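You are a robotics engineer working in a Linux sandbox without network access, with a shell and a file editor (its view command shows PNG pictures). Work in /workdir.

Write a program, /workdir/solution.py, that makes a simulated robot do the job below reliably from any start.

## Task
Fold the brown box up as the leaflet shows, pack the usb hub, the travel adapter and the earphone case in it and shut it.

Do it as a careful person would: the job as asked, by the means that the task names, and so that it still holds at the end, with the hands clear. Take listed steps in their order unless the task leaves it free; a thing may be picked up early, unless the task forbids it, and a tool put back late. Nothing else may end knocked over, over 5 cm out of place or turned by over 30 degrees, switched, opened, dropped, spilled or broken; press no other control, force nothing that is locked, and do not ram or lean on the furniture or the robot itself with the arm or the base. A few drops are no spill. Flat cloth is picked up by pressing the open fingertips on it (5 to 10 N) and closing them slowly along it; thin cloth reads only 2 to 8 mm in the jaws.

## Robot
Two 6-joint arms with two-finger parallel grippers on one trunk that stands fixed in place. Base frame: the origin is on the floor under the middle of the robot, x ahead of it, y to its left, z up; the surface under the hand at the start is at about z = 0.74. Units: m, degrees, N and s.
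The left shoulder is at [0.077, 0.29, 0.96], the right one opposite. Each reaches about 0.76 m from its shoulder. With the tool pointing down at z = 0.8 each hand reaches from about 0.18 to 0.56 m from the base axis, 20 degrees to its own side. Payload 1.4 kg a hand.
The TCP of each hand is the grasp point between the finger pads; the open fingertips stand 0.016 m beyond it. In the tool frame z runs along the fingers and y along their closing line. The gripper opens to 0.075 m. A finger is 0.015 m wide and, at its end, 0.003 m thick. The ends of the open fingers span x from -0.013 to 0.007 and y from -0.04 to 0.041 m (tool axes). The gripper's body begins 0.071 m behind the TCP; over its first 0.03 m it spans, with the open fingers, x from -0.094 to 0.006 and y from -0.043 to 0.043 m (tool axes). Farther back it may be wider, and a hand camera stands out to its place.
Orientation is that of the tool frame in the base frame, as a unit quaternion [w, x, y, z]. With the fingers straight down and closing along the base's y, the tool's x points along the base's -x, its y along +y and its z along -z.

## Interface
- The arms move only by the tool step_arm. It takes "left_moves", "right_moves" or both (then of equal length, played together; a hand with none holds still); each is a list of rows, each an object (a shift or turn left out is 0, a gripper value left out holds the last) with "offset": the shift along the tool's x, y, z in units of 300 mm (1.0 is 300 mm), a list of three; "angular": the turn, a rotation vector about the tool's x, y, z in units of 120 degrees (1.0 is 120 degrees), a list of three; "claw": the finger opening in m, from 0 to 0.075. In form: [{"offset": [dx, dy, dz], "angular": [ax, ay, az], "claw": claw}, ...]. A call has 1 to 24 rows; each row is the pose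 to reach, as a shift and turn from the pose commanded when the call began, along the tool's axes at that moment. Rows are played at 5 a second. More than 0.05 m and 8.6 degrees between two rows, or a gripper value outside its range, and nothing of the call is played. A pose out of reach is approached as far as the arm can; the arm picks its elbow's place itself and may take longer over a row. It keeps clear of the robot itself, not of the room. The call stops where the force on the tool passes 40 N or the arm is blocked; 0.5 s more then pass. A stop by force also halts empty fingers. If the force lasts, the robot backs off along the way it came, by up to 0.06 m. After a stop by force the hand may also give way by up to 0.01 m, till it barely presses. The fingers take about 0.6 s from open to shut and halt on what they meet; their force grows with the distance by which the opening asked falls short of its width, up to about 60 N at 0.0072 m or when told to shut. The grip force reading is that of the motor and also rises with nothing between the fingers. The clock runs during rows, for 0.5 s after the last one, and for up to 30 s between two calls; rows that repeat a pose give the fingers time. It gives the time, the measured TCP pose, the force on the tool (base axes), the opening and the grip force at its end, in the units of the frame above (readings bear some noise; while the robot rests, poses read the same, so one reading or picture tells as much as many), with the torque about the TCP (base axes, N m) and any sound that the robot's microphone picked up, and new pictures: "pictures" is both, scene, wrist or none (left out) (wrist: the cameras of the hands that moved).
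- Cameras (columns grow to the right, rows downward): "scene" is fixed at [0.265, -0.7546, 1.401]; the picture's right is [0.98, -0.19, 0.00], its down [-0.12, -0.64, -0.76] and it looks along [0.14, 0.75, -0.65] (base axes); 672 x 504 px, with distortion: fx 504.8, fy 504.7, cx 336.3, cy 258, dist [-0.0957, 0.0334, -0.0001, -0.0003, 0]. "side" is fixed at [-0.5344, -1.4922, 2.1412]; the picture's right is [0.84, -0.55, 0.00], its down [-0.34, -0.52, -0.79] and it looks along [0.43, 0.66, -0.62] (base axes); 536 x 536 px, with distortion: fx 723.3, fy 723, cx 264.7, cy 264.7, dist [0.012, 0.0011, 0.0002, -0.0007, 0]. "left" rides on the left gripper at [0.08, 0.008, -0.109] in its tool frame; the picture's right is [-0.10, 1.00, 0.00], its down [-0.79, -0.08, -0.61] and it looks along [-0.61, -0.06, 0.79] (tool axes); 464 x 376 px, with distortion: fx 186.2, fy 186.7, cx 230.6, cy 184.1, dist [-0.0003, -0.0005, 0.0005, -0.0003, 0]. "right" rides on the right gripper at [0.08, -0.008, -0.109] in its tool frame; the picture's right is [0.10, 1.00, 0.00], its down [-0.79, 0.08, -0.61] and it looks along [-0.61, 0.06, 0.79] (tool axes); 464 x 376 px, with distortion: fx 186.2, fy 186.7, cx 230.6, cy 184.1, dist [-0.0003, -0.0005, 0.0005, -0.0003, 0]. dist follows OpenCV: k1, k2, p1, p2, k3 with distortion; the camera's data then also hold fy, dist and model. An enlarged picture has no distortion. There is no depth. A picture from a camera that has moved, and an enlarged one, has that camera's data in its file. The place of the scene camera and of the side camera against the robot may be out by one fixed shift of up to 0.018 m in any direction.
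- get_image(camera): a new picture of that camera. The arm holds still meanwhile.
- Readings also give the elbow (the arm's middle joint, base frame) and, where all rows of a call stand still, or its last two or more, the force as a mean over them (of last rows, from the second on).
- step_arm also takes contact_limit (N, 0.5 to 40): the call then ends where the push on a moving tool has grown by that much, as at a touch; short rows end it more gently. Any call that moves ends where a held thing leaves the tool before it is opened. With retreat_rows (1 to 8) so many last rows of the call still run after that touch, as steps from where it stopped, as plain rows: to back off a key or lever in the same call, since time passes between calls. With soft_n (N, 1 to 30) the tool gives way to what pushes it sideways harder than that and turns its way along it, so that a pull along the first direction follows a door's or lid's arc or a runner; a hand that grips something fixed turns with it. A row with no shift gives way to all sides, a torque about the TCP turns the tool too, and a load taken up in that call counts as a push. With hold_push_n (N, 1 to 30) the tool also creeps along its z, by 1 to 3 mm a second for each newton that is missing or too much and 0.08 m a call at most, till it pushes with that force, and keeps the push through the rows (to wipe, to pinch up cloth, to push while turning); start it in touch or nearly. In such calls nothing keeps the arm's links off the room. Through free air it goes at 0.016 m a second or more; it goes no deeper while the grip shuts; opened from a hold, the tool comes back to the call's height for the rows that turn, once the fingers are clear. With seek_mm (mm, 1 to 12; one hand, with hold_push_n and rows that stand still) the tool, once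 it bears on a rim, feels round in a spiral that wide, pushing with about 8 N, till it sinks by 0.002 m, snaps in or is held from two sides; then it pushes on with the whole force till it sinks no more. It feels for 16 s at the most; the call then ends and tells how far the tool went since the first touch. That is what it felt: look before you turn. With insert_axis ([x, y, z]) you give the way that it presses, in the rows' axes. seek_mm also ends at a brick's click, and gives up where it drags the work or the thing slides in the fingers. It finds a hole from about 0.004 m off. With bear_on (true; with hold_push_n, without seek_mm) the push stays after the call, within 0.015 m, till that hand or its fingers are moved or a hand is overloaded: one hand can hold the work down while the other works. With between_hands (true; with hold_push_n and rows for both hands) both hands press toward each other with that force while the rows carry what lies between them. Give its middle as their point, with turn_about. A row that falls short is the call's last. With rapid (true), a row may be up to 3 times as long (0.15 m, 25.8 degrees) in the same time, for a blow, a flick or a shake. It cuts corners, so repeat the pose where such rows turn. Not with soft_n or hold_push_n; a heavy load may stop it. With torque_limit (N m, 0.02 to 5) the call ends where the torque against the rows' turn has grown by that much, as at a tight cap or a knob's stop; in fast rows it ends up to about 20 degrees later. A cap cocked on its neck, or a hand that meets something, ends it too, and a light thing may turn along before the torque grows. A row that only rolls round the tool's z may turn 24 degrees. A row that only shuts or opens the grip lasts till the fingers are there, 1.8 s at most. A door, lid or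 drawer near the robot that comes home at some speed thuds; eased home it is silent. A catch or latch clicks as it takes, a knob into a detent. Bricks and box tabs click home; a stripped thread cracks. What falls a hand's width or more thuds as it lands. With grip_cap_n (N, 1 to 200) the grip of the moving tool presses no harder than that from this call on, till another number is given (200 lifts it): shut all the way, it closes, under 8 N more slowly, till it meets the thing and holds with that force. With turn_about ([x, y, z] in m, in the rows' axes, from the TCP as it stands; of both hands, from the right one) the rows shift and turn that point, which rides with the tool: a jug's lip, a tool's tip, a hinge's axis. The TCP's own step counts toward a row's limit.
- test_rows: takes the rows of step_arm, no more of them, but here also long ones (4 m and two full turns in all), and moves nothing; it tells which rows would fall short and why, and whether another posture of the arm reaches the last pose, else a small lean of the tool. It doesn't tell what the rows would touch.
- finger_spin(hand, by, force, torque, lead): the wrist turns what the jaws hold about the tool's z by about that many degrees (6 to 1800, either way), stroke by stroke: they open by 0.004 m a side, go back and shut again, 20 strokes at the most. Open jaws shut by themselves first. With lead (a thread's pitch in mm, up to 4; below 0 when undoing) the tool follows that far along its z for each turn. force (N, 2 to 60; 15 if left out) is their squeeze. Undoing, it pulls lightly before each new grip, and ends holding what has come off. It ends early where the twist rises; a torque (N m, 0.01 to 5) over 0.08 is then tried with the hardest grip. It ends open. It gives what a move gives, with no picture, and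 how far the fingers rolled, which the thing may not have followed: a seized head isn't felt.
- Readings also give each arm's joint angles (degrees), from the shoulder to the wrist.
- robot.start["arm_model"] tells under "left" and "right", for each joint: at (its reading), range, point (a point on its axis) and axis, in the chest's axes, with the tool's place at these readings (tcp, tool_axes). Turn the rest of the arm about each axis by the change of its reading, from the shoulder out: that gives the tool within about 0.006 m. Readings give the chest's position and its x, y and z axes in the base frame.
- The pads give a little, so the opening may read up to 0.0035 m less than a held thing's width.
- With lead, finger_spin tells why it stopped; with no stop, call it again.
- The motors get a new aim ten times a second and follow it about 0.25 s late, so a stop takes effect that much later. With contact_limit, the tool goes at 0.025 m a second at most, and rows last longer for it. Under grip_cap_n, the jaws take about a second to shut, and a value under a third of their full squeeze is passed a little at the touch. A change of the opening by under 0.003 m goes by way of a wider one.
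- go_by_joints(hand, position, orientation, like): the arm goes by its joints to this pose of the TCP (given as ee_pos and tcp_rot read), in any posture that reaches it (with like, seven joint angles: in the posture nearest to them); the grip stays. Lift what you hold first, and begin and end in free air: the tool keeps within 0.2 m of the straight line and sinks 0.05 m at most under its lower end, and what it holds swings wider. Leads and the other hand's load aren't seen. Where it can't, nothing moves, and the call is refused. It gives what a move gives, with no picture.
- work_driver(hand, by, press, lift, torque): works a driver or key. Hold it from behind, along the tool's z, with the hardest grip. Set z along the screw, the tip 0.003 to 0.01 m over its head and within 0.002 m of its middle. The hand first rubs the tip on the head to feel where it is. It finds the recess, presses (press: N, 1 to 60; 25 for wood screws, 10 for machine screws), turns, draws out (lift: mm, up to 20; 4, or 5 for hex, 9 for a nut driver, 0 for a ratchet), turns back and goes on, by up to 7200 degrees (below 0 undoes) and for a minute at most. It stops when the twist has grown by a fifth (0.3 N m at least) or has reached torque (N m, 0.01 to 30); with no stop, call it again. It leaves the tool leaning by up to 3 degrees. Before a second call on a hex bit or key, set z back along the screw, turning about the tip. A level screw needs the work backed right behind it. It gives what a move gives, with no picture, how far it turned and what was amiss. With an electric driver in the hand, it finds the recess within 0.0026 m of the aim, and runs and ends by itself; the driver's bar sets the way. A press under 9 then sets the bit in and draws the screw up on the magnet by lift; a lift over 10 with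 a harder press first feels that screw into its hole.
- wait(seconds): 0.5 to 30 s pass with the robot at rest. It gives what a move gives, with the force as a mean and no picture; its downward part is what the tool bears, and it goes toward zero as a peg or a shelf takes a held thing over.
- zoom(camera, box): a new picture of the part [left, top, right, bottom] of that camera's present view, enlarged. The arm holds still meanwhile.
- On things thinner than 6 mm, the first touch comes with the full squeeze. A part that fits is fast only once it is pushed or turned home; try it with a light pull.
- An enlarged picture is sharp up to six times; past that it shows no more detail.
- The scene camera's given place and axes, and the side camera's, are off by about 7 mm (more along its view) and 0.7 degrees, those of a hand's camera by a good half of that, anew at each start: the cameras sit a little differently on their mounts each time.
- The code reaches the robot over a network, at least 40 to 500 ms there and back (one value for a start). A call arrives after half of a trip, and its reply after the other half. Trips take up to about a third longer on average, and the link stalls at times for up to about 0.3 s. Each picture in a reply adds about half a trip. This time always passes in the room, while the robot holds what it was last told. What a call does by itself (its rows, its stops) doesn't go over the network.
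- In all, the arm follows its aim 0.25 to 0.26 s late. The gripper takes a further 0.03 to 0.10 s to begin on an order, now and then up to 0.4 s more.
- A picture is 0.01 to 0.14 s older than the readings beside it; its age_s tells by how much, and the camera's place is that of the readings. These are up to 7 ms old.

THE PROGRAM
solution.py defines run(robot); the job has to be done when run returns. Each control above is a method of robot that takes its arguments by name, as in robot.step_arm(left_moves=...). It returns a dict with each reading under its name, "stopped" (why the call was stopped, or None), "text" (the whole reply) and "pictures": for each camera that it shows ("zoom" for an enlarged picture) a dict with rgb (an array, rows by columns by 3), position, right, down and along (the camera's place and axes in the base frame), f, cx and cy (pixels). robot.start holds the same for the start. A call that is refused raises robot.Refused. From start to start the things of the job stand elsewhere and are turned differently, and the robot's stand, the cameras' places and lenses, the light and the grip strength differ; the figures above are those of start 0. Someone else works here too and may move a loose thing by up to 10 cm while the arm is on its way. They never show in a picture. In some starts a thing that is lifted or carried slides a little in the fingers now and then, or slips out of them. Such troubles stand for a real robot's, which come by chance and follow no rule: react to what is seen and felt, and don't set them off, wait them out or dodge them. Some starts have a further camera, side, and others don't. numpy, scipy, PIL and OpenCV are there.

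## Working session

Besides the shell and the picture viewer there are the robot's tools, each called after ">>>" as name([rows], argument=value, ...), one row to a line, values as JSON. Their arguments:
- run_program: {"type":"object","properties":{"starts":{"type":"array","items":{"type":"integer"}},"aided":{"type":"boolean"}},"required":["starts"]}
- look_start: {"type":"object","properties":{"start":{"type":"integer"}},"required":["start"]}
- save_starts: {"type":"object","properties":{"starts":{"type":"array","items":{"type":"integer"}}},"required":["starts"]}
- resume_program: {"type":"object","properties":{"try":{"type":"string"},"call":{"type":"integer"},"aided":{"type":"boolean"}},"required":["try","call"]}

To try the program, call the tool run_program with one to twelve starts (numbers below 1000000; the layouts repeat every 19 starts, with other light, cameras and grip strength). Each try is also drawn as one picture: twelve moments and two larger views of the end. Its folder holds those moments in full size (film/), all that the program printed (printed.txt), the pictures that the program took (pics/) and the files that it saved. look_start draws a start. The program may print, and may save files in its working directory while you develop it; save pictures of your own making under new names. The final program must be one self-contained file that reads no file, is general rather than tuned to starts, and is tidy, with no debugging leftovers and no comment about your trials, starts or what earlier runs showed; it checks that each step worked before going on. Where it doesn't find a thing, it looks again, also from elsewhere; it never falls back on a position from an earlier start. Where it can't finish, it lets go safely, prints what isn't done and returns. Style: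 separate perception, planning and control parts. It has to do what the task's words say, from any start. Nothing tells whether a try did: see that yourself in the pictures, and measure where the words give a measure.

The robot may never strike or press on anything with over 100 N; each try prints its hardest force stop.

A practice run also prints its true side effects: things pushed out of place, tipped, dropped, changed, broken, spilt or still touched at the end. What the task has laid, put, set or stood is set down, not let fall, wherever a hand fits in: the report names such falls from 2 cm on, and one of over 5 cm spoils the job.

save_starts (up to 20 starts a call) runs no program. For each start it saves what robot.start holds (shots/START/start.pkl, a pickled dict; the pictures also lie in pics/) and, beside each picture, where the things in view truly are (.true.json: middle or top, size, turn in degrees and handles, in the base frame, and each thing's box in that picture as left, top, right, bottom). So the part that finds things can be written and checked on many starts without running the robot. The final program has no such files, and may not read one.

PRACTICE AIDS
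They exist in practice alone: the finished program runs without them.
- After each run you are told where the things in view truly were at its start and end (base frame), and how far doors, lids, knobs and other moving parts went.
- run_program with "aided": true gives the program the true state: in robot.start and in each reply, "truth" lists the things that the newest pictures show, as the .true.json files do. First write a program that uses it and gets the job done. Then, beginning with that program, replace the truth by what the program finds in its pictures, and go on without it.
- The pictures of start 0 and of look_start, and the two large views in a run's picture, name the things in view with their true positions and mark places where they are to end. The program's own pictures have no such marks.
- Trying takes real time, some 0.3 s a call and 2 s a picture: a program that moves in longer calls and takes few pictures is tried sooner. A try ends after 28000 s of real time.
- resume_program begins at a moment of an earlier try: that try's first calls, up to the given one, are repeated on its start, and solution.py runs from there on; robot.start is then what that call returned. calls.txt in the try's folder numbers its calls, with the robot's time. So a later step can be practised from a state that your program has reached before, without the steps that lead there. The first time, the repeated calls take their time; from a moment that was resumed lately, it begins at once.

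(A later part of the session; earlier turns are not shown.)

```bash
cd /workdir; ls; wc -l src/*.py dev/*.py; cat dev/harness.py; cat src/build.py
```

```text
dev
pics
runs
sheet.py
shots
solution.py
src
start0
t.py
   211 src/a_geo.py
   138 src/b_things.py
     3 src/build.py
   397 src/c_see.py
   289 src/d_plan.py
   170 src/e_arms.py
   211 src/f_work.py
   268 src/g_fold.py
   154 src/h_job.py
    21 dev/cl1.py
    38 dev/cl2.py
   344 dev/core.py
    91 dev/ctl.py
    86 dev/dbg.py
    52 dev/dry.py
    22 dev/e1.py
     2 dev/exp.py
    20 dev/exp_survey_old.py
   277 dev/fold.py
   277 dev/fold_ok1.py
    41 dev/geo.py
    78 dev/harness.py
    25 dev/kin.py
    22 dev/lay.py
    54 dev/lib0.py
    31 dev/mkcal.py
    19 dev/ortho.py
    12 dev/reach.py
  1852 dev/sol.py
    12 dev/t.py
    50 dev/t2.py
    71 dev/vis.py
    31 dev/vz.py
  5369 total
import sol,pickle,time,traceback,copy,os
from sol import *
np.set_printoptions(precision=1,suppress=True,linewidth=250)
SHORT={'near side':'Ns','far side':'Fs','near front ear':'Nfe','far front ear':'Ffe','near back ear':'Nbe','far back ear':'Fbe','front wall':'fw','wall top':'top','inner wall':'in','back wall':'bw','lid':'lid','near wing':'Nw','far wing':'Fw','flap':'flap'}
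def tname(k): return 'brown box '+k.replace('near','right').replace('far','left').replace('wing','lid wing').replace('flap','lid flap')
class Spy:
    def __init__(s,robot):
        s._r=robot; s.start=robot.start; s.Refused=robot.Refused; s.n=0; s.truth={}; s.fresh=set(); s.clock=0; s.f=open('log.txt','w'); s.note(robot.start)
    def log(s,*a): print('[%d %.0f]'%(s.n,s.clock),*a,file=s.f,flush=True)
    def note(s,r):
        s.clock=r.get('clock',s.clock)
        if r.get('truth'): s.fresh=set()
        for t in r.get('truth',[]): s.truth[t['name']]=t; s.fresh.add(t['name'])
        for l in r['text'].split('\n'):
            if not l.startswith(('left_','right_','chest','clock','left joints','right joints','stops so','a new pic','taken')) and 'of its own' not in l and l.strip(): s.log('  MSG',l[:170])
    def __getattr__(s,k):
        def f(**a):
            try: r=getattr(s._r,k)(**a)
            except s.Refused as e: s.log('  REFUSED',k,e); raise
            s.n+=1; s.note(r); return r
        return f
def boxline(job):
    b=job.box; r=job.robot; t=r.truth.get('brown box'); o='%.0f %.0f %.1f'%(b.state[0]*1000,b.state[1]*1000,b.state[2])
    if t: o+=' (%.0f %.0f %.0f)'%(t['centre'][0]*1000,t['centre'][1]*1000,t['yaw']%360-180)
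    for k,v in SHORT.items():
        tr=r.truth[tname(k)]['now'] if tname(k) in r.fresh else None; key=(round(b.angle(k)/2),tr and round(tr/2))
        if (abs(b.angle(k))>2 or abs(tr or 0)>2) and job.said.get(k)!=key: o+=' %s=%.0f'%(v,b.angle(k))+('' if tr is None else '(%.0f)'%tr)
        job.said[k]=key
    return o
class Logged(Job):
    def picture(s,hand):
        p=Job.picture(s,hand); s.pics.append(dict(n=s.robot.n,hand=hand,q=p.joints,w=s.arms.width(hand),box=copy.deepcopy(s.box),items=[(i.state,i.foot) for i in s.items],errors=p.model.errors.copy(),truth={k:s.robot.truth[k] for k in s.robot.fresh})); return p
    def look(s,hand):
        Job.look(s,hand); s.robot.log(' look',hand[0],boxline(s),'a%d/%.2f'%FIT[-1])
    def bite(s,*a):
        r=Job.bite(s,*a); s.robot.log(' bite',a[1].name,'behind %.1f'%a[3],r); return r
    def sweep(s,*a):
        r=Job.sweep(s,*a); s.robot.log(' sweep',a[1].name,'top %.0f felt %.0f'%(a[3],r)); return r
    def drag(s,goal): s.robot.log(' drag',goal*[1000,1000,1]); Job.drag(s,goal)
    def let_go(s): s.robot.log(' LET GO',' <- '.join(l.strip().split('\n')[0].split(',',1)[-1] for l in traceback.format_exc().split('File')[::-1][:4]),traceback.format_exc().strip().split('\n')[-1][:120]); Job.let_go(s)
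    def find(s,item): s.robot.log(' FIND',item.name); Job.find(s,item)
    def itemline(s,i):
        t=s.robot.truth.get(i.name); return '%s %s'%(i.name[:3],i.state*[1000,1000,1])+(' (%.0f %.0f %.0f z%.0f)'%(t['centre'][0]*1000,t['centre'][1]*1000,t['yaw'],t['centre'][2]*1000-740) if t else '')
    def move_item(s,item,m):
        g=m.grasp; R=(item.frame*g.pose).R
        s.robot.log(' move',s.itemline(item),g.hand[0],'head %.0f lean %.0f open %.0f'%(heading(R),np.degrees(np.arccos(-R[2,2])),g.opening*1000),'to',m.goal*[1000,1000,1])
        Job.move_item(s,item,m); s.robot.log('  now',s.itemline(item))
FIT=[(0,0)]; _fit=sol.fit_box
def fit_spy(*a):
    r=_fit(*a); FIT.append(r[3:]); return r
sol.fit_box=fit_spy
def loadjob(f):
    job=pickle.load(open(f,'rb'))
    for m in job.arms.model.values(): m.upright=m.chain(np.zeros(6))
    return job
def save(job,name):
    r=job.robot; job.robot=job.arms.robot=None; job.n=r.n
    pickle.dump(job,open(name,'wb')); job.robot=job.arms.robot=r
def drive(robot,last=99,resume=None,extra=None):
    r=Spy(robot); t0=time.time()
    if resume:
        job=loadjob(resume); job.robot=job.arms.robot=r; r.n=job.n; job.arms.reply=robot.start if 'left_ee_pos' in robot.start else job.arms.reply
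    else:
        job=Logged(r); job.said={}; job.pics=[]; job.next=0
    if extra: extra(job)
    steps=job.steps()
    try:
        while job.next<min(last,len(steps)):
            name,step=steps[job.next]; r.log('STEP',job.next,name,'real %.0f cpu %.0f'%(time.time()-t0,time.process_time()))
            job.attempt(step); job.next+=1
            if job.next==1: r.log(' station',job.station*1000,boxline(job),*[job.itemline(i) for i in job.items])
            save(job,'at_%d.pkl'%r.n)
        r.log('END real %.0f'%(time.time()-t0)); print('ok',r.n)
    except Exception as e:
        r.log('FAILED',traceback.format_exc()[-900:]); print('FAILED',name,repr(e)[:100])
        try: Job.let_go(job)
        except Exception: pass
    save(job,'end.pkl'); return job
import glob,sys
parts=[open(f).read().rstrip()+'\n' for f in sorted(glob.glob('/workdir/src/[a-z]_*.py'))]
open(sys.argv[1] if len(sys.argv)>1 else '/workdir/dev/sol.py','w').write('\n\n'.join(parts))
```

```bash
cd /workdir; cat src/a_geo.py src/b_things.py
```

```text
import re
from collections import namedtuple
from contextlib import suppress
from functools import cache, partial
from itertools import islice

import cv2
import numpy as np

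HANDS = ("left", "right")
SIDE = {"left": 1, "right": -1}
OTHER = {"left": "right", "right": "left"}
TABLE_Z = 0.74
MM = 0.001


# ---------------------------------------------------------------- geometry

def vec(*a):
    return np.array(a, float)


def unit(v):
    v = np.asarray(v, float)
    return v / np.linalg.norm(v)


def cross(a, b):
    return vec(a[1] * b[2] - a[2] * b[1], a[2] * b[0] - a[0] * b[2], a[0] * b[1] - a[1] * b[0])


def rot(v):
    """Rotation matrix of a rotation vector."""
    return cv2.Rodrigues(np.asarray(v, float))[0]


def rotvec(R):
    """Rotation vector of a rotation matrix."""
    v = 0.5 * vec(R[2, 1] - R[1, 2], R[0, 2] - R[2, 0], R[1, 0] - R[0, 1])
    s, c = np.linalg.norm(v), 0.5 * (np.trace(R) - 1)
    if s > 1e-6:
        return v * np.arctan2(s, c) / s
    return v if c > 0 else cv2.Rodrigues(R)[0].ravel()


def rx(deg):
    return rot(vec(np.radians(deg), 0, 0))


def ry(deg):
    return rot(vec(0, np.radians(deg), 0))


def rz(deg):
    return rot(vec(0, 0, np.radians(deg)))


def nearest_rotation(M):
    u, _, v = np.linalg.svd(M)
    return u @ v


def from_quat(q):
    w, x, y, z = unit(q)
    return np.array([[1 - 2 * (y * y + z * z), 2 * (x * y - z * w), 2 * (x * z + y * w)],
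                     [2 * (x * y + z * w), 1 - 2 * (x * x + z * z), 2 * (y * z - x * w)],
                     [2 * (x * z - y * w), 2 * (y * z + x * w), 1 - 2 * (x * x + y * y)]])


def to_quat(R):
    v = rotvec(R)
    a = np.linalg.norm(v)
    return [float(np.cos(a / 2))] + (v * 0.5 * np.sinc(a / 2 / np.pi)).tolist()


class Pose:
    """A rigid frame: origin p and axes R."""

    def __init__(self, p, R):
        self.p, self.R = np.asarray(p, float), R

    def __mul__(self, other):
        return Pose(self.p + self.R @ other.p, self.R @ other.R)

    def __call__(self, points):
        return np.asarray(points, float) @ self.R.T + self.p

    def inv(self):
        return Pose(-self.R.T @ self.p, self.R.T)

    def shifted(self, d):
        return Pose(self.p + d, self.R)

    def toward(self, other, t):
        return Pose(self.p + (other.p - self.p) * t, self.R @ rot(rotvec(self.R.T @ other.R) * t))

    def gap(self, other):
        """Distance and angle (degrees) to another frame."""
        return np.linalg.norm(other.p - self.p), np.degrees(np.linalg.norm(rotvec(self.R.T @ other.R)))


UP = vec(0, 0, 1)
DOWN = np.diag([-1.0, 1.0, -1.0])


# ---------------------------------------------------------------- arm model

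JOINTS = [0, 1, 3, 4, 5, 6]
TIP = Pose(vec(0, 0, 0.016), np.eye(3))
LEAST_ELBOW = np.radians(42)


class ArmModel:
    """Kinematics as the motors read them, and as the hand camera shows them to be."""

    # joint zeros, base shift, base tilt, sag, link lengths, camera shift, camera turn
    PRIOR = np.r_[0.02, 0.02, 0.02, 0.10, 0.05, 0.05, [0.02] * 3, [0.02] * 3,
                  0.001, 0.002, 0.006, 0.006, [0.003] * 2, [0.004] * 3, [0.006] * 3]

    def __init__(self, model, chest):
        self.zero = np.radians(np.array(model["at"])[JOINTS])
        self.limits = np.radians(np.array(model["range"])[JOINTS])
        self.points = np.array(model["point"])[JOINTS] + chest
        self.axes = np.array([unit(a) for a in np.array(model["axis"])[JOINTS]])
        self.tool = Pose(np.array(model["tcp"]) + chest, nearest_rotation(np.array(model["tool_axes"]).T))
        self.errors = np.zeros(len(self.PRIOR))
        self.mount, self.upright = None, self.chain(np.zeros(6))

    def chain(self, q):
        """The TCP, and each joint's point and axis."""
        R, t = np.eye(3), np.zeros(3)
        points, axes = [], []
        for a, p, d in zip(self.axes, self.points, q - self.zero):
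            points.append(R @ p + t)
            axes.append(R @ a)
            R = R @ rot(a * d)
            t = points[-1] - R @ p
        return Pose(t, R) * self.tool, np.array(points), np.array(axes)

    def read_tcp(self, q):
        return self.chain(q)[0]

    def true_tcp(self, q, errors=None):
        e = self.errors if errors is None else errors
        tcp, points, axes = self.chain(q)
        centres = np.array([(points[1] + points[2]) / 2, (points[2] + points[3]) / 2, points[4],
                            tcp(vec(-0.044, 0, -0.1))])
        weights = vec(13.7, 9.8, 6.9, 8.8)
        q = q + e[:6]
        for j in range(1, 5):
            first = min(j - 1, 3)
            lever = weights[first:] @ (centres[first:] - points[j])
            q[j] += e[11 + j] * (axes[j][1] * lever[0] - axes[j][0] * lever[1])
        tcp, points, _ = self.chain(q)
        p = tcp.p + e[16] * unit(points[2] - points[1]) + e[17] * unit(points[3] - points[2])
        tilt = rot(e[9:12])
        return Pose(self.points[0] + tilt @ (p - self.points[0]) + e[6:9], tilt @ tcp.R)

    def tip(self, q):
        return self.true_tcp(q) * TIP

    def true_mount(self, errors=None):
        e = self.errors if errors is None else errors
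        return Pose(self.mount.p + e[18:21], rot(e[21:24]) @ self.mount.R)

    def camera(self, q, errors=None):
        return self.true_tcp(q, errors) * self.true_mount(errors)

    def posture(self, goal):
        """The joint angles, elbow up, at which the motors read the TCP at the goal; the arm is stretched if it is too far."""
        tcp, points, axes = self.upright
        wrist = goal(tcp.inv()(vec(points[5, 0], points[0, 1], points[5, 2]))) - (*points[0, :2], points[1, 2])
        bearing = np.degrees(np.arctan2(wrist[1], wrist[0]))
        tool = rz(-bearing) @ goal.R
        pitch = np.arctan2(tool[0, 2], tool[2, 2]) % (2 * np.pi)
        (_, _, upper), (back, _, along), link = points[2] - points[1], points[3] - points[2], points[5, 2] - points[3, 2]
        out = np.hypot(*wrist[:2]) - (points[1, 0] - points[0, 0]) - link * np.sin(pitch)
        up, fore = wrist[2] - link * np.cos(pitch), np.hypot(back, along)
        bend = np.arccos(np.clip((out ** 2 + up ** 2 - upper ** 2 - fore ** 2) / (2 * upper * fore), -1, 1))
        shoulder = np.arctan2(out, up) - np.arctan2(fore * np.sin(bend), upper + fore * np.cos(bend))
        elbow = bend - np.arctan2(back, along)
        M = ry(-np.degrees(pitch)) @ tool @ tcp.R.T
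        return vec(np.radians(bearing) * axes[0, 2], shoulder, elbow, pitch - shoulder - elbow,
                   np.arctan2(axes[4, 0] * M[2, 1], M[1, 1]), np.arctan2(M[0, 2], M[0, 0]))

    def reaches(self, goal, margin=0.09):
        """Whether the fingertips get to the goal with every joint this far from its ends."""
        q = self.posture(goal * TIP.inv())
        if (np.abs(q - self.limits.mean(1)) > np.ptp(self.limits, axis=1) / 2 + 0.15).any():
            return False
        q = self.posture(goal * self.tip(q).inv() * self.read_tcp(q))
        return q[2] > LEAST_ELBOW + margin and (np.abs(q - self.limits.mean(1)) < np.ptp(self.limits, axis=1) / 2 - margin).all()

    def solve(self, goal, q, forward=None, margin=0.0):
        """Joint angles near q that bring the fingertips (or another frame) to goal, and what is left over."""
        forward = forward or self.tip
        low, high = self.limits[:, 0] + margin, self.limits[:, 1] - margin
        if margin:
            low[2] = LEAST_ELBOW
        for _ in range(40):
            now = forward(q)
            miss = np.r_[goal.p - now.p, 0.2 * rotvec(goal.R @ now.R.T)]
            if np.linalg.norm(miss) < 2e-5:
                break
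            _, points, axes = self.chain(q)
            J = np.vstack([np.cross(axes, now.p - points).T, 0.2 * axes.T])
            step = np.linalg.solve(J.T @ J + 2e-5 * np.eye(6), J.T @ miss)
            q, last = np.clip(q + step * min(1, 0.3 / np.abs(step).max()), low, high), q
            if np.abs(q - last).max() < 1e-5:
                break
        return q, np.linalg.norm(miss)
# ---------------------------------------------------------------- models of the things

def prism(outline, height):
    """Corners (m) of an outline (mm) at the bottom and at that height."""
    return np.array([[(x, y, z) for x, y in outline] for z in (0, height)]) * MM


def both_halves(half):
    return half + [(-x, y) for x, y in half[::-1]]


def rectangle(a, b):
    return both_halves([(a, b), (a, -b)])


class Panel:
    """A piece of the blank. Box frame (mm): from the middle of the floor, X to the far side, Y to the front wall."""

    def __init__(self, parent, hinge, out, outline):
        self.parent, self.hinge, self.axis = parent, vec(*hinge, 1.5) * MM, cross(vec(*out, 0), UP)
        self.corners = prism(outline, 3).reshape(-1, 3)
        points, ways = [], []
        for a, b in zip(np.array(outline), np.roll(outline, -1, 0)):
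            length = np.linalg.norm(b - a)
            for s in np.linspace(3, length - 3, int(length / 5)) if length > 10 else []:
                points.append(a + (b - a) * s / length)
                ways.append(np.r_[(b - a) / length, 0])
        self.rim, self.ways = prism(points, 3), np.array(ways)
        edge = np.array(outline, np.float32)
        grid = [(x, y) for x in np.arange(edge[:, 0].min(), edge[:, 0].max() + 1, 3, float)
                for y in np.arange(edge[:, 1].min(), edge[:, 1].max() + 1, 3, float)]
        self.skin = prism([p for p in grid if cv2.pointPolygonTest(edge, p, True) > -1.5], 3).reshape(-1, 3)


def blank_panels():
    panels = {
        "floor": Panel(None, (0, 0), (1, 0), both_halves([(81.5, 86.6), (81.5, -86.5)])),
        "front wall": Panel("floor", (0, 86.6), (0, 1), both_halves([(82.3, 137.8), (82.3, 86.6)])),
        "wall top": Panel("front wall", (0, 137.8), (0, 1), both_halves([(78.1, 144.5), (78.5, 137.8)])),
        "inner wall": Panel("wall top", (0, 144.5), (0, 1), both_halves([(75.3, 192.3), (78.1, 144.5)])),
        "back wall": Panel("floor", (0, -86.5), (0, -1), both_halves([(81, -86.5), (81, -137.4)])),
        "lid": Panel("back wall", (0, -137.4), (0, -1), both_halves([(77.2, -137.4), (77.2, -300.7)])),
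        "flap": Panel("lid", (0, -300.7), (0, -1), both_halves([(71.1, -300.7), (60, -340.8)]))}
    for k, end in END.items():
        for name, parent, hinge, out, outline in [
                ("side", "floor", (81.5, 0), (1, 0), [(81.5, 83.3), (131.5, 83.3), (131.5, -83.3), (81.5, -83.3)]),
                ("front ear", end + " side", (0, 83.3), (0, 1),
                 [(84.3, 83.3), (84.3, 142.2), (120, 142.2), (129.7, 122.4), (129.7, 83.3)]),
                ("back ear", end + " side", (0, -83.3), (0, -1),
                 [(129.7, -83.3), (129.7, -120.5), (119.7, -140.6), (84, -140.6), (84, -83.3)]),
                ("wing", "lid", (77.2, 0), (1, 0),
                 [(77.2, -143), (84.6, -144.6), (94.1, -150.7), (103.4, -160.9), (111.6, -174.4), (118.8, -189.8),
                  (118.8, -275.6), (77.2, -290.7)]),
                ("tab", "inner wall", (0, 0), (0, 1), [(27.3, 192.3), (29, 195.2), (60, 195.2), (61.5, 192.3)])]:
            panels[end + " " + name] = Panel(parent, vec(*hinge) * (k, 1), vec(*out) * (k, 1),
                                             np.array(outline) * (k, 1))
    return panels


END = {-1: "near", 1: "far"}
PANELS = blank_panels()
CREASES = [name for name in PANELS if name != "floor" and "tab" not in name]


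def on_table(x, y, yaw, height=0.0):
    return Pose(vec(x, y, TABLE_Z + height), rz(yaw))


class Box:
    """What is known of the box: x, y, turn and the angle of each crease (degrees), with their covariance."""

    def __init__(self, x, y, yaw):
        self.state = np.r_[x, y, yaw, np.zeros(len(CREASES))]
        self.cov = np.diag(np.r_[1e-8, 1e-8, 1e-4, np.full(len(CREASES), 0.1)])

    @property
    def frame(self):
        return on_table(*self.state[:3])

    def angle(self, crease):
        return self.state[3 + CREASES.index(crease)]

    def doubt(self, crease):
        i = 3 + CREASES.index(crease)
        return np.sqrt(self.cov[i, i])

    def expect(self, crease, angle, doubt):
        i = 3 + CREASES.index(crease)
        self.cov[i], self.cov[:, i] = 0, 0
        self.state[i], self.cov[i, i] = angle, doubt ** 2

    def loosen(self, shift, turn):
        least = np.maximum(1.5 ** 2 - np.diag(self.cov)[3:], 0)
        self.cov += np.diag(np.r_[shift ** 2, shift ** 2, turn ** 2, least])

    def poses(self, state=None):
        """For each panel, what takes its points from the flat blank to where they are."""
        state = self.state if state is None else state
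        angles, poses = dict(zip(CREASES, np.radians(state[3:]))), {None: on_table(*state[:3])}
        for name, panel in PANELS.items():
            R = rot(panel.axis * angles.get(name, 0))
            poses[name] = poses[panel.parent] * Pose(panel.hinge - R @ panel.hinge, R)
        return poses

    def solids(self, state=None):
        poses = self.poses(state)
        return [poses[name](panel.corners) for name, panel in PANELS.items()]


class Item:
    """A thing to pack: a block (mm) that lies at x, y and a turn.

    The part that shows its colour is given by the rounding of its corners and its insets at some heights."""

    def __init__(self, name, colour, size, rounding, insets):
        self.name, self.colour, self.size = name, colour, vec(*size)
        self.state, self.foot = None, 0.0
        self.sole = MM * np.array([(x * size[0], y * size[1], 0) for x in np.linspace(-0.5, 0.5, 9)
                                   for y in np.linspace(-0.5, 0.5, 5)])
        self.shape = MM * np.array([(u * (size[0] / 2 - rounding + r * c), v * (size[1] / 2 - rounding + r * s), z)
                                    for z, r in [(z, rounding - inset) for z, inset in insets.items()]
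                                    for c, s in ((1, 0.27), (0.73, 0.73), (0.27, 1)) for u in (-1, 1) for v in (-1, 1)])

    @property
    def frame(self):
        return on_table(*self.state, self.foot)

    @property
    def block(self):
        return self.frame(prism(rectangle(*self.size[:2] / 2), self.size[2]).reshape(-1, 3))

    def solids(self, state=None):
        return [on_table(*(self.state if state is None else state), self.foot)(self.shape)]


ITEMS = [("usb hub", "grey", (95, 32, 18), 3, {16: 0.5, 18: 1}),
         ("travel adapter", "orange", (52, 40, 28), 6, {1: 3, 4: 1, 24: 1, 27: 3}),
         ("earphone case", "green", (62, 44, 24), 13, {1: 6, 6: 0, 18: 0, 23: 6})]
```

```bash
cd /workdir; cat src/c_see.py
```

```text
# ---------------------------------------------------------------- perception

def finger_solids(opening):
    """The gripper's fingers and body as convex lumps in the tool frame."""
    finger = [(x, opening * 500 + y, z) for x, ys, z in [(8, (0, 3), 17), (-8, (0, 3), 17), (10, (0, 27), -39),
                                                         (-102, (0, 18), -39), (12, (0, 27), -62)] for y in ys]
    body = [(x, y, z) for x, wide, z in [(-5, 60, -50), (-102, 60, -50), (-5, 60, -90), (30, 25, -130)]
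            for y in (-wide, wide)]
    return [np.array(finger) * MM, np.array(finger) * (1, -1, 1) * MM, np.array(body) * MM]


class Picture:
    """A picture of a hand camera, sorted by colour. The gripper's grey and the table's blue give the white."""

    def __init__(self, shot, hand, joints, opening, model):
        self.hand, self.joints, self.model, self.patches = hand, joints, model, {}
        self.focal, self.centre = vec(shot["f"], shot.get("fy", shot["f"])), vec(shot["cx"], shot["cy"])
        lens = np.array([[self.focal[0], 0, self.centre[0]], [0, self.focal[1], self.centre[1]], [0, 0, 1]])
        self.rgb = cv2.undistort(shot["rgb"], lens, np.array(shot.get("dist", np.zeros(5)), float))
        self.shape = self.rgb.shape[:2]
        self.clear = cv2.erode(1 - self.draw(finger_solids(opening), model.mount), np.ones((9, 9)), borderValue=0) > 0
        soft = np.log(cv2.GaussianBlur(self.rgb.astype(np.float32), (0, 0), 1.0) + 2)
        warm, green = soft[..., 0] - soft[..., 2], soft[..., 1] - (soft[..., 0] + soft[..., 2]) / 2
        lit = self.clear & (soft.mean(-1) > np.log(15))
        u, v = self.centre.astype(int)
        grey = np.median(warm[v + 115:v + 180, u - 35:u + 35])
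        blue = lit & (warm < grey - 0.2)
        if blue.sum() < 2000:
            warm, green = warm - grey + 0.35, green - 0.07
        else:
            warm, green = warm - np.median(warm[blue]), green - np.median(green[blue])
        plain = lit & (np.abs(green) < 0.16)
        light = cv2.GaussianBlur(self.rgb.mean(-1, dtype=np.float32), (0, 0), 0.7)
        self.lines = light < 0.72 * cv2.morphologyEx(light, cv2.MORPH_CLOSE, np.ones((9, 9)))
        self.masks = {"table": plain & (warm < 0.17), "grey": plain & (warm >= 0.17) & (warm < 0.53),
                      "card": plain & (warm >= 0.53) & (warm < 1.2), "orange": lit & (warm > 1.25),
                      "green": lit & (green > 0.22) & (warm < 0.6)}

    @property
    def camera(self):
        return self.model.camera(self.joints)

    def pixels(self, points, camera):
        local = (points - camera.p) @ camera.R
        return local[..., :2] / np.maximum(local[..., 2:], 1e-3) * self.focal + self.centre

    def ground(self, pixels, height=0.0):
        """Where the rays through these pixels meet the level at that height over the table."""
        camera = self.camera
        rays = np.c_[(np.atleast_2d(pixels) - self.centre) / self.focal, np.ones(len(np.atleast_2d(pixels)))] @ camera.R.T
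        return camera.p + rays * ((TABLE_Z + height - camera.p[2]) / np.minimum(rays[:, 2], -1e-3))[:, None]

    def draw(self, solids, camera, scale=1.0):
        """The silhouette of convex solids."""
        mask = np.zeros([int(n * scale) for n in self.shape], np.uint8)
        for solid in solids:
            depth = (solid - camera.p) @ camera.R[:, 2] - 0.02
            if depth.max() <= 0:
                continue
            if depth.min() <= 0:
                a, b, da, db = solid[depth > 0, None], solid[depth <= 0], depth[depth > 0, None], depth[depth <= 0]
                solid = np.vstack([a[:, 0], (a + (b - a) * (da / (da - db))[..., None]).reshape(-1, 3)])
            corners = np.round(((self.pixels(solid, camera) + 0.5) * scale - 0.5) * 8).astype(np.int32)
            cv2.fillConvexPoly(mask, cv2.convexHull(corners), 1, shift=3)
        return mask

    def filled(self, colour):
        """The patches of a colour without thin fringes and without small holes."""
        if colour not in self.patches:
            mask = self.masks[colour].view(np.uint8)
            if colour == "grey":
                card = cv2.morphologyEx(self.masks["card"].view(np.uint8), cv2.MORPH_OPEN, np.ones((3, 3)))
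                mask = mask & (1 - cv2.dilate(card, np.ones((3, 3))))
            rims, nesting = cv2.findContours(cv2.morphologyEx(mask, cv2.MORPH_OPEN, np.ones((3, 3))),
                                             cv2.RETR_CCOMP, cv2.CHAIN_APPROX_SIMPLE)
            holes = [r for i, r in enumerate(rims) if nesting[0, i, 3] >= 0 and cv2.contourArea(r) < 500]
            mask = cv2.drawContours(mask.copy(), holes, -1, 1, cv2.FILLED)
            self.patches[colour] = cv2.morphologyEx(mask, cv2.MORPH_CLOSE, np.ones((5, 5)))
        return self.patches[colour]

    def votes(self, colour, against, scale):
        """For each pixel, what speaks for and against its belonging to a thing of that colour."""
        mine = self.masks[colour] if colour == "card" else self.filled(colour)
        votes = np.where(mine, 1, -sum(self.masks[c] for c in against).astype(np.float32))
        return cv2.resize(votes, [int(n * scale) for n in self.shape[::-1]], interpolation=cv2.INTER_AREA) / scale ** 2


def sample(image, pixels):
    pixels = np.clip(pixels, -1e4, 1e4).astype(np.float32)
    return cv2.remap(image, pixels[..., 0], pixels[..., 1], cv2.INTER_LINEAR)


def climb(score, start, steps, least):
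    """Pattern search for the best score; each step is halved till it is below its least."""
    best, value, steps = np.array(start, float), score(start), np.array(steps, float)
    for _ in range(40):
        moving = np.flatnonzero(steps >= least)
        if not len(moving):
            break
        before = value
        for i in moving:
            for sign in (1, -1):
                trial = best.copy()
                trial[i] += sign * steps[i]
                got = score(trial)
                if got > value:
                    best, value = trial, got
                    break
        if value == before:
            steps /= 2
    return best, value


def overlap(thing, pictures, colour, against, scale):
    """A function that tells how well the thing, in a given state, covers its colour in these pictures."""
    views = [(p, p.camera, p.votes(colour, against, scale)) for p in pictures]

    def score(state):
        solids = thing.solids(state)
        return sum(float(np.vdot(votes, p.draw(solids, camera, scale))) for p, camera, votes in views)
    return score


def search_box(box, pictures, reach, turn):
    """Put the box where its silhouette matches best, within that shift and turn of its present place."""
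    score = overlap(box, pictures, "card", ["table", "grey"], 0.25)
    shifts, flat = np.arange(-reach, reach + 1e-6, 0.05), np.zeros(len(CREASES))
    seeds = [box.state + np.r_[x, y, yaw, flat] for x in shifts[np.abs(shifts) < 0.13] for y in shifts
             for yaw in np.arange(-turn, turn + 1, 20)]
    tops = sorted(seeds, key=score)[-3:]
    box.state = max((climb(score, s, np.r_[0.02, 0.02, 8, flat], np.r_[0.002, 0.002, 0.8, flat + 1]) for s in tops),
                    key=lambda found: found[1])[0]


def card_outline(picture, poses, camera):
    """Points of the panels' rims that lie on the silhouette: place, way out in the picture and panel."""
    rims = np.concatenate([poses[n](p.rim) for n, p in PANELS.items()], 1)
    ways = np.concatenate([p.ways @ poses[n].R.T for n, p in PANELS.items()])
    owner = np.concatenate([np.full(len(p.ways), i) for i, p in enumerate(PANELS.values())])
    mask = picture.draw([poses[n](p.corners) for n, p in PANELS.items()], camera, 3)
    at = picture.pixels(rims, camera)
    along = picture.pixels(rims[0] + ways * MM, camera) - at[0]
    length = np.linalg.norm(along, axis=1)
    usable = (length > 0.2) & ((rims[0] - camera.p) @ camera.R[:, 2] > 0.04)
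    found, rows = [], np.arange(len(ways))
    for sign in (1, -1):
        out = sign * along[:, ::-1] * (1, -1) / (length[:, None] + 1e-9)
        face = (((at[1] - at[0]) * out).sum(1) > 0).astype(int)
        beyond = at[face, rows][:, None] + out[:, None] * vec(0.9, 2.5, 4.5)[:, None]
        keep = usable & ~sample(mask, beyond * 3 + 1).any(1) & sample(picture.clear.view(np.uint8), beyond).all(1)
        found.append((rims[face, rows][keep], out[keep], owner[keep]))
    return [np.concatenate(part) for part in zip(*found)]


def card_edges(picture, at, out, radius):
    """How far along each way out the card gives way to the table (pixels), and whether it does."""
    steps, side = np.arange(-radius - 4, radius + 4.1, 0.5), 8
    line = at[:, None] + out[:, None] * steps[:, None]
    card, table = (sample(picture.masks[c].astype(np.float32), line) for c in ("card", "table"))
    colour = sample(cv2.GaussianBlur(picture.rgb.astype(np.float32), (0, 0), 0.6), line)
    warm = np.log((colour[..., 0] + 2) / (colour[..., 2] + 2))
    fits = (card[:, :-2 * side] > 0.5) & (table[:, 2 * side:] > 0.5)
    drop = (warm[:, side - 2:-side - 2] - warm[:, side + 2:2 - side]) * (1 - 0.4 * np.abs(steps[side:-side]) / radius)
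    first = np.where(fits, drop, 0).argmax(1)
    rows = np.arange(len(at))
    run = colour[rows[:, None], first[:, None] + np.arange(2 * side + 1)]
    inner = run[:, :3].sum(1)
    blue = run[..., 2] - run[..., 0] * (inner[:, 2:] + 1) / (inner[:, :1] + 1)
    share = np.clip(blue / np.maximum(blue[:, -4:].mean(1, keepdims=True), 1), -0.2, 1.2)
    return steps[first + 2 * side] + 0.25 - 0.5 * share.sum(1), fits[rows, first] & (drop[rows, first] > 0.12)


def fit_box(box, picture, camera, camera_doubt, radii):
    """Fit the box's state and the camera to the card's edges.

    Gives the state, the camera, their joint covariance, the edges that agree and their share of those expected."""
    state, n = box.state.copy(), len(box.state)
    prior = np.zeros((n + 6, n + 6))
    prior[:n, :n], prior[n:, n:] = np.linalg.inv(box.cov), np.diag(np.repeat(camera_doubt, 3) ** -2.0)
    moved, first, information, agree, share = np.zeros(n + 6), camera, prior, 0, 0.0
    for radius in radii:
        poses = box.poses(state)
        points, out, owner = card_outline(picture, poses, camera)
        if len(points) < 10:
            break
        at = picture.pixels(points, camera)
        miss, ok = card_edges(picture, at, out, radius)
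        pull = np.stack([((picture.pixels(points + 1e-5 * e, camera) - at) * out).sum(1) / 1e-5 for e in np.eye(3)], 1)
        J = np.zeros((len(points), n + 6))
        J[:, :2], J[:, 2] = pull[:, :2], np.radians(np.cross(points - poses[None].p, pull)[:, 2])
        for i, name in enumerate(PANELS):
            mine = owner == i
            while mine.any() and name:
                panel = PANELS[name]
                if name in CREASES:
                    torque = np.cross(points[mine] - poses[name](panel.hinge), pull[mine])
                    J[mine, 3 + CREASES.index(name)] = np.radians(torque @ (poses[name].R @ panel.axis))
                name = panel.parent
        J[:, n:n + 3], J[:, n + 3:] = -pull, -np.cross(points - camera.p, pull)
        step = np.zeros(n + 6)
        for _ in range(4):
            weight = ok / (1 + ((miss - J @ step) / max(0.6, radius / 4)) ** 2) / max(1.0, radius / 3) ** 2
            information = prior + J.T @ (J * weight[:, None])
            step = np.linalg.solve(information, J.T @ (weight * miss) - prior @ moved)
        moved += step
        state, camera = box.state + moved[:n], Pose(first.p + moved[n:n + 3], rot(moved[n + 3:]) @ first.R)
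        agree = int((ok & (np.abs(miss - J @ step) < 1.2)).sum())
        share = agree / len(points)
    return state, camera, np.linalg.inv(information), agree, share


def track_box(box, picture):
    """Bring what is known of the box up to date from a picture. False if the box isn't made out in it."""
    cover, before = overlap(box, [picture], "card", ["table"], 0.5), box.state.copy()
    spread = np.sqrt(np.diag(box.cov))
    doubtful = spread > np.r_[0, 0, 0, np.full(len(CREASES), 4)]

    def score(state):
        return cover(state) - 25 * (((state - before) / spread) ** 2).sum()
    for lost in (False, True):
        if lost:
            search_box(box, [picture], 0.1, 20)
            before[:3], kept = box.state[:3], before[:3].copy()
        state = before.copy()
        for _ in range(2):
            for i in np.flatnonzero(doubtful[3:]) + 3:
                trials = np.tile(state, (25, 1))
                trials[:, i] = np.clip(before[i] + np.linspace(-3, 3, 25) * spread[i], -25, 130)
                state = max(trials, key=score)
            state = climb(score, state, doubtful * np.r_[0.004, 0.004, 1.5, np.full(len(CREASES), 3)],
                          np.r_[0.002, 0.002, 0.7, np.full(len(CREASES), 1.5)])[0]
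        box.state = state
        state, _, cov, agree, share = fit_box(box, picture, picture.camera, (0.001, 0.005), (8, 5, 3, 2, 2))
        if agree >= 30 and share >= 0.45:
            box.state, box.cov = state, cov[:len(state), :len(state)]
            return True
        box.state = before.copy()
    box.state[:3] = kept
    return False


def sight_blank(picture, guess, lost):
    """Where the camera is against the flat blank, with the weights of that; None if the blank isn't made out."""
    box = Box(*guess)
    search_box(box, [picture], 0.3 if lost else 0, 40 if lost else 0)
    _, camera, cov, agree, share = fit_box(box, picture, picture.camera, (0.02, 0.1), (16, 12, 8, 5, 3, 2, 2))
    if agree < 40 or share < 0.5:
        return None
    turn = np.kron(np.eye(2), box.frame.R.T)
    cov = 0.16 * turn @ cov[-6:, -6:] @ turn.T + np.diag(np.repeat([0.0003, 0.001], 3) ** 2)
    return box.frame.inv() * camera, np.linalg.cholesky(np.linalg.inv(cov)).T, box.state[:3]


class Calibration:
    """Learns the errors of both arms from their cameras' sights of the flat blank."""

    def __init__(self, models):
        self.models, self.sights, self.places = models, [], []

    def misfit(self, sight, errors, place):
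        hand, joints, seen, weights, _ = sight
        camera = on_table(*place).inv() * self.models[hand].camera(joints, errors)
        return weights @ np.r_[seen.p - camera.p, rotvec(seen.R @ camera.R.T)]

    def solve(self, rounds):
        n = len(ArmModel.PRIOR)
        scale = np.r_[ArmModel.PRIOR, ArmModel.PRIOR, np.tile([1, 1, 100], len(self.places))]
        for _ in range(rounds):
            x = np.concatenate([self.models[h].errors for h in HANDS] + self.places)
            A = np.diag(1 / scale ** 2)
            b = -A @ np.where(np.arange(len(x)) < 2 * n, x, 0)
            misses = [self.misfit(s, self.models[s[0]].errors, self.places[s[4]]) for s in self.sights]
            usual = max(12.0, 2 * np.median([m @ m for m in misses]))
            for sight, miss in zip(self.sights, misses):
                mine = np.r_[HANDS.index(sight[0]) * n + np.arange(n), 2 * n + 3 * sight[4] + np.arange(3)]
                J = np.stack([(self.misfit(sight, *np.split(x[mine] + 1e-6 * e, [n])) - miss) / 1e-6
                              for e in np.eye(n + 3)], 1)
                trust = 1 / (1 + miss @ miss / usual) if len(self.sights) > 6 and rounds > 2 else 1
                A[np.ix_(mine, mine)] += trust * J.T @ J
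                b[mine] -= trust * J.T @ miss
            x += np.linalg.solve(A, b)
            self.models["left"].errors, self.models["right"].errors = x[:n], x[n:2 * n]
            self.places = list(x[2 * n:].reshape(-1, 3))

    def learn(self, pictures, guess=None):
        """Add pictures of the blank lying at one place. Gives that place, if both hands have seen it."""
        epoch, seen = len(self.places), {h: 0 for h in HANDS}
        for picture in sorted(pictures, key=lambda p: -p.masks["card"].sum()):
            hand, known = picture.hand, len(self.places) > epoch
            lost = guess is None and not seen[hand]
            found = sight_blank(picture, self.places[epoch] if known else (0.37, 0.05, 0) if lost else guess, lost)
            if found:
                self.places += [] if known else [found[2]]
                self.sights.append((hand, picture.joints, *found[:2], epoch))
                seen[hand] += 1
                if seen[hand] < 3 and not epoch:
                    self.solve(2)
        if not any(seen.values()):
            return None
        self.solve(4)
        return self.places[epoch] if all(seen.values()) else None


def find_item(item, pictures, floor, near=None):
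    """Fit the item to the patches of its colour; floor(x, y) tells what it stands on. True if it is there."""
    against = [c for c in ("table", "card", "grey", "orange", "green") if c != item.colour]
    seeds = []
    for picture in pictures:
        patches = cv2.morphologyEx(picture.filled(item.colour), cv2.MORPH_OPEN, np.ones((5, 5)))
        _, _, stats, middles = cv2.connectedComponentsWithStats(patches)
        for area, middle in zip(stats[1:, cv2.CC_STAT_AREA], middles[1:]):
            spot = picture.ground(middle, item.shape[:, 2].mean())[0]
            size = area * ((spot - picture.camera.p) @ picture.camera.R[:, 2] / picture.focal[0] / MM) ** 2
            if (0.2 < size / item.size[0] / item.size[1] < 4 and 0.15 < spot[0] < 0.72 and abs(spot[1]) < 0.58
                    and (near is None or np.linalg.norm(spot[:2] - near[:2]) < 0.16)
                    and all(np.linalg.norm(spot[:2] - s) > 0.025 for s in seeds)):
                seeds.append(spot[:2])
    score, found, foot = overlap(item, pictures, item.colour, against, 0.5), [], item.foot
    for seed in seeds:
        item.foot = floor(*seed)
        state = max((np.r_[seed, yaw] for yaw in range(0, 180, 30)), key=score)
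        state = climb(score, state, (0.008, 0.008, 12), (0.003, 0.003, 4))[0]
        found.append((likeness(item, state, pictures), state))
    if not found or max(f[0] for f in found) < 0.5:
        item.foot = foot
        return False
    state = max(found, key=lambda f: f[0])[1]
    item.foot = floor(*state[:2])
    score = overlap(item, pictures, item.colour, against, 1)
    item.state = max((climb(score, state + (0, 0, turn), (0.002, 0.002, 10), (0.0004, 0.0004, 1))
                      for turn in (0, 60, 120)), key=lambda fit: fit[1])[0]
    return True


def confirm_item(item, pictures):
    """Refit the item close to where it was. False if it isn't seen there."""
    against = [c for c in ("table", "card", "grey", "orange", "green") if c != item.colour]
    state = climb(overlap(item, pictures, item.colour, against, 1), item.state, (0.003, 0.003, 4), (0.0004, 0.0004, 1))[0]
    if likeness(item, state, pictures) < 0.55:
        return False
    item.state = state
    return True


def likeness(item, state, pictures):
    """The share of the item's colour within its silhouette, less that round about it. The hub has blue ports."""
    inside, around, ports = np.zeros((3, 2))
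    for picture in pictures:
        body, mine = picture.draw(item.solids(state), picture.camera), picture.filled(item.colour) > 0
        width = 2 * int(np.sqrt(body.sum()) / 6) + 7
        ring = cv2.dilate(body, np.ones((width, width))) > cv2.dilate(body, np.ones((5, 5)))
        for total, part, has in ((inside, body > 0, mine), (around, ring, mine),
                                 (ports, body > 0, mine & picture.masks["table"])):
            total += (part & picture.clear & has).sum(), (part & picture.clear).sum()
    blank = max(0.0, 0.3 - 10 * ports[0] / (ports[1] + 1)) if item.colour == "grey" else 0
    return inside[0] / (inside[1] + 30) - around[0] / (around[1] + 1) - blank


class TableMap:
    """Where the table is bare, as a grid over x and y."""

    CELL, CORNER, SHAPE = 0.0025, vec(0.1, -0.7), (300, 560)

    def __init__(self):
        self.points = np.dstack([np.indices(self.SHAPE).transpose(1, 2, 0) * self.CELL + self.CORNER,
                                 np.full(self.SHAPE, TABLE_Z)])
        self.bare, self.other = np.zeros(self.SHAPE), np.zeros(self.SHAPE)

    def add(self, picture, things):
        """Count in a picture. What the known things cover in it tells nothing; the places under them are bare."""
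        camera = picture.camera
        covered = cv2.dilate(picture.draw([s for t in things for s in t.solids()], camera), np.ones((9, 9))) > 0
        table = picture.masks["table"] & ~(cv2.dilate(picture.lines.view(np.uint8), np.ones((3, 3))) > 0)
        at, rays = picture.pixels(self.points, camera), self.points - camera.p
        weight = (rays @ camera.R[:, 2] > 0.03) * np.abs(rays[..., 2]) / np.linalg.norm(rays, axis=-1) ** 3
        self.bare += weight * sample((table & ~covered).astype(np.float32), at)
        self.other += weight * sample((picture.clear & ~table & ~covered).astype(np.float32), at)

    def cells(self, points):
        index = np.round((np.asarray(points)[..., :2] - self.CORNER) / self.CELL).astype(int)
        return tuple(np.moveaxis(np.clip(index, 0, np.array(self.SHAPE) - 1), -1, 0))

    def cover(self, solids):
        mask = np.zeros(self.SHAPE, np.uint8)
        for solid in solids:
            corners = np.round((solid[:, 1::-1] - self.CORNER[::-1]) / self.CELL * 8).astype(np.int32)
            cv2.fillConvexPoly(mask, cv2.convexHull(corners), 1, shift=3)
        return mask

    def finish(self, things):
        under = cv2.dilate(self.cover([s for t in things for s in t.solids()]), np.ones((17, 17))) > 0
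        taken = ~np.where(self.bare + self.other > 0.5, self.bare > 0.6 * self.other, under)
        _, labels, stats, _ = cv2.connectedComponentsWithStats(taken.view(np.uint8))
        self.free = ~taken | (stats[labels, cv2.CC_STAT_AREA] < 150)
        depth = cv2.distanceTransform((~self.free).view(np.uint8), cv2.DIST_L2, 3) * self.CELL
        self.heights = np.where(self.free, 0, np.minimum(0.015 + 2 * depth, 0.3)).astype(np.float32)
        self.heights[self.points[..., 0] < 0.5] = np.minimum(self.heights, 0.03)[self.points[..., 0] < 0.5]
```

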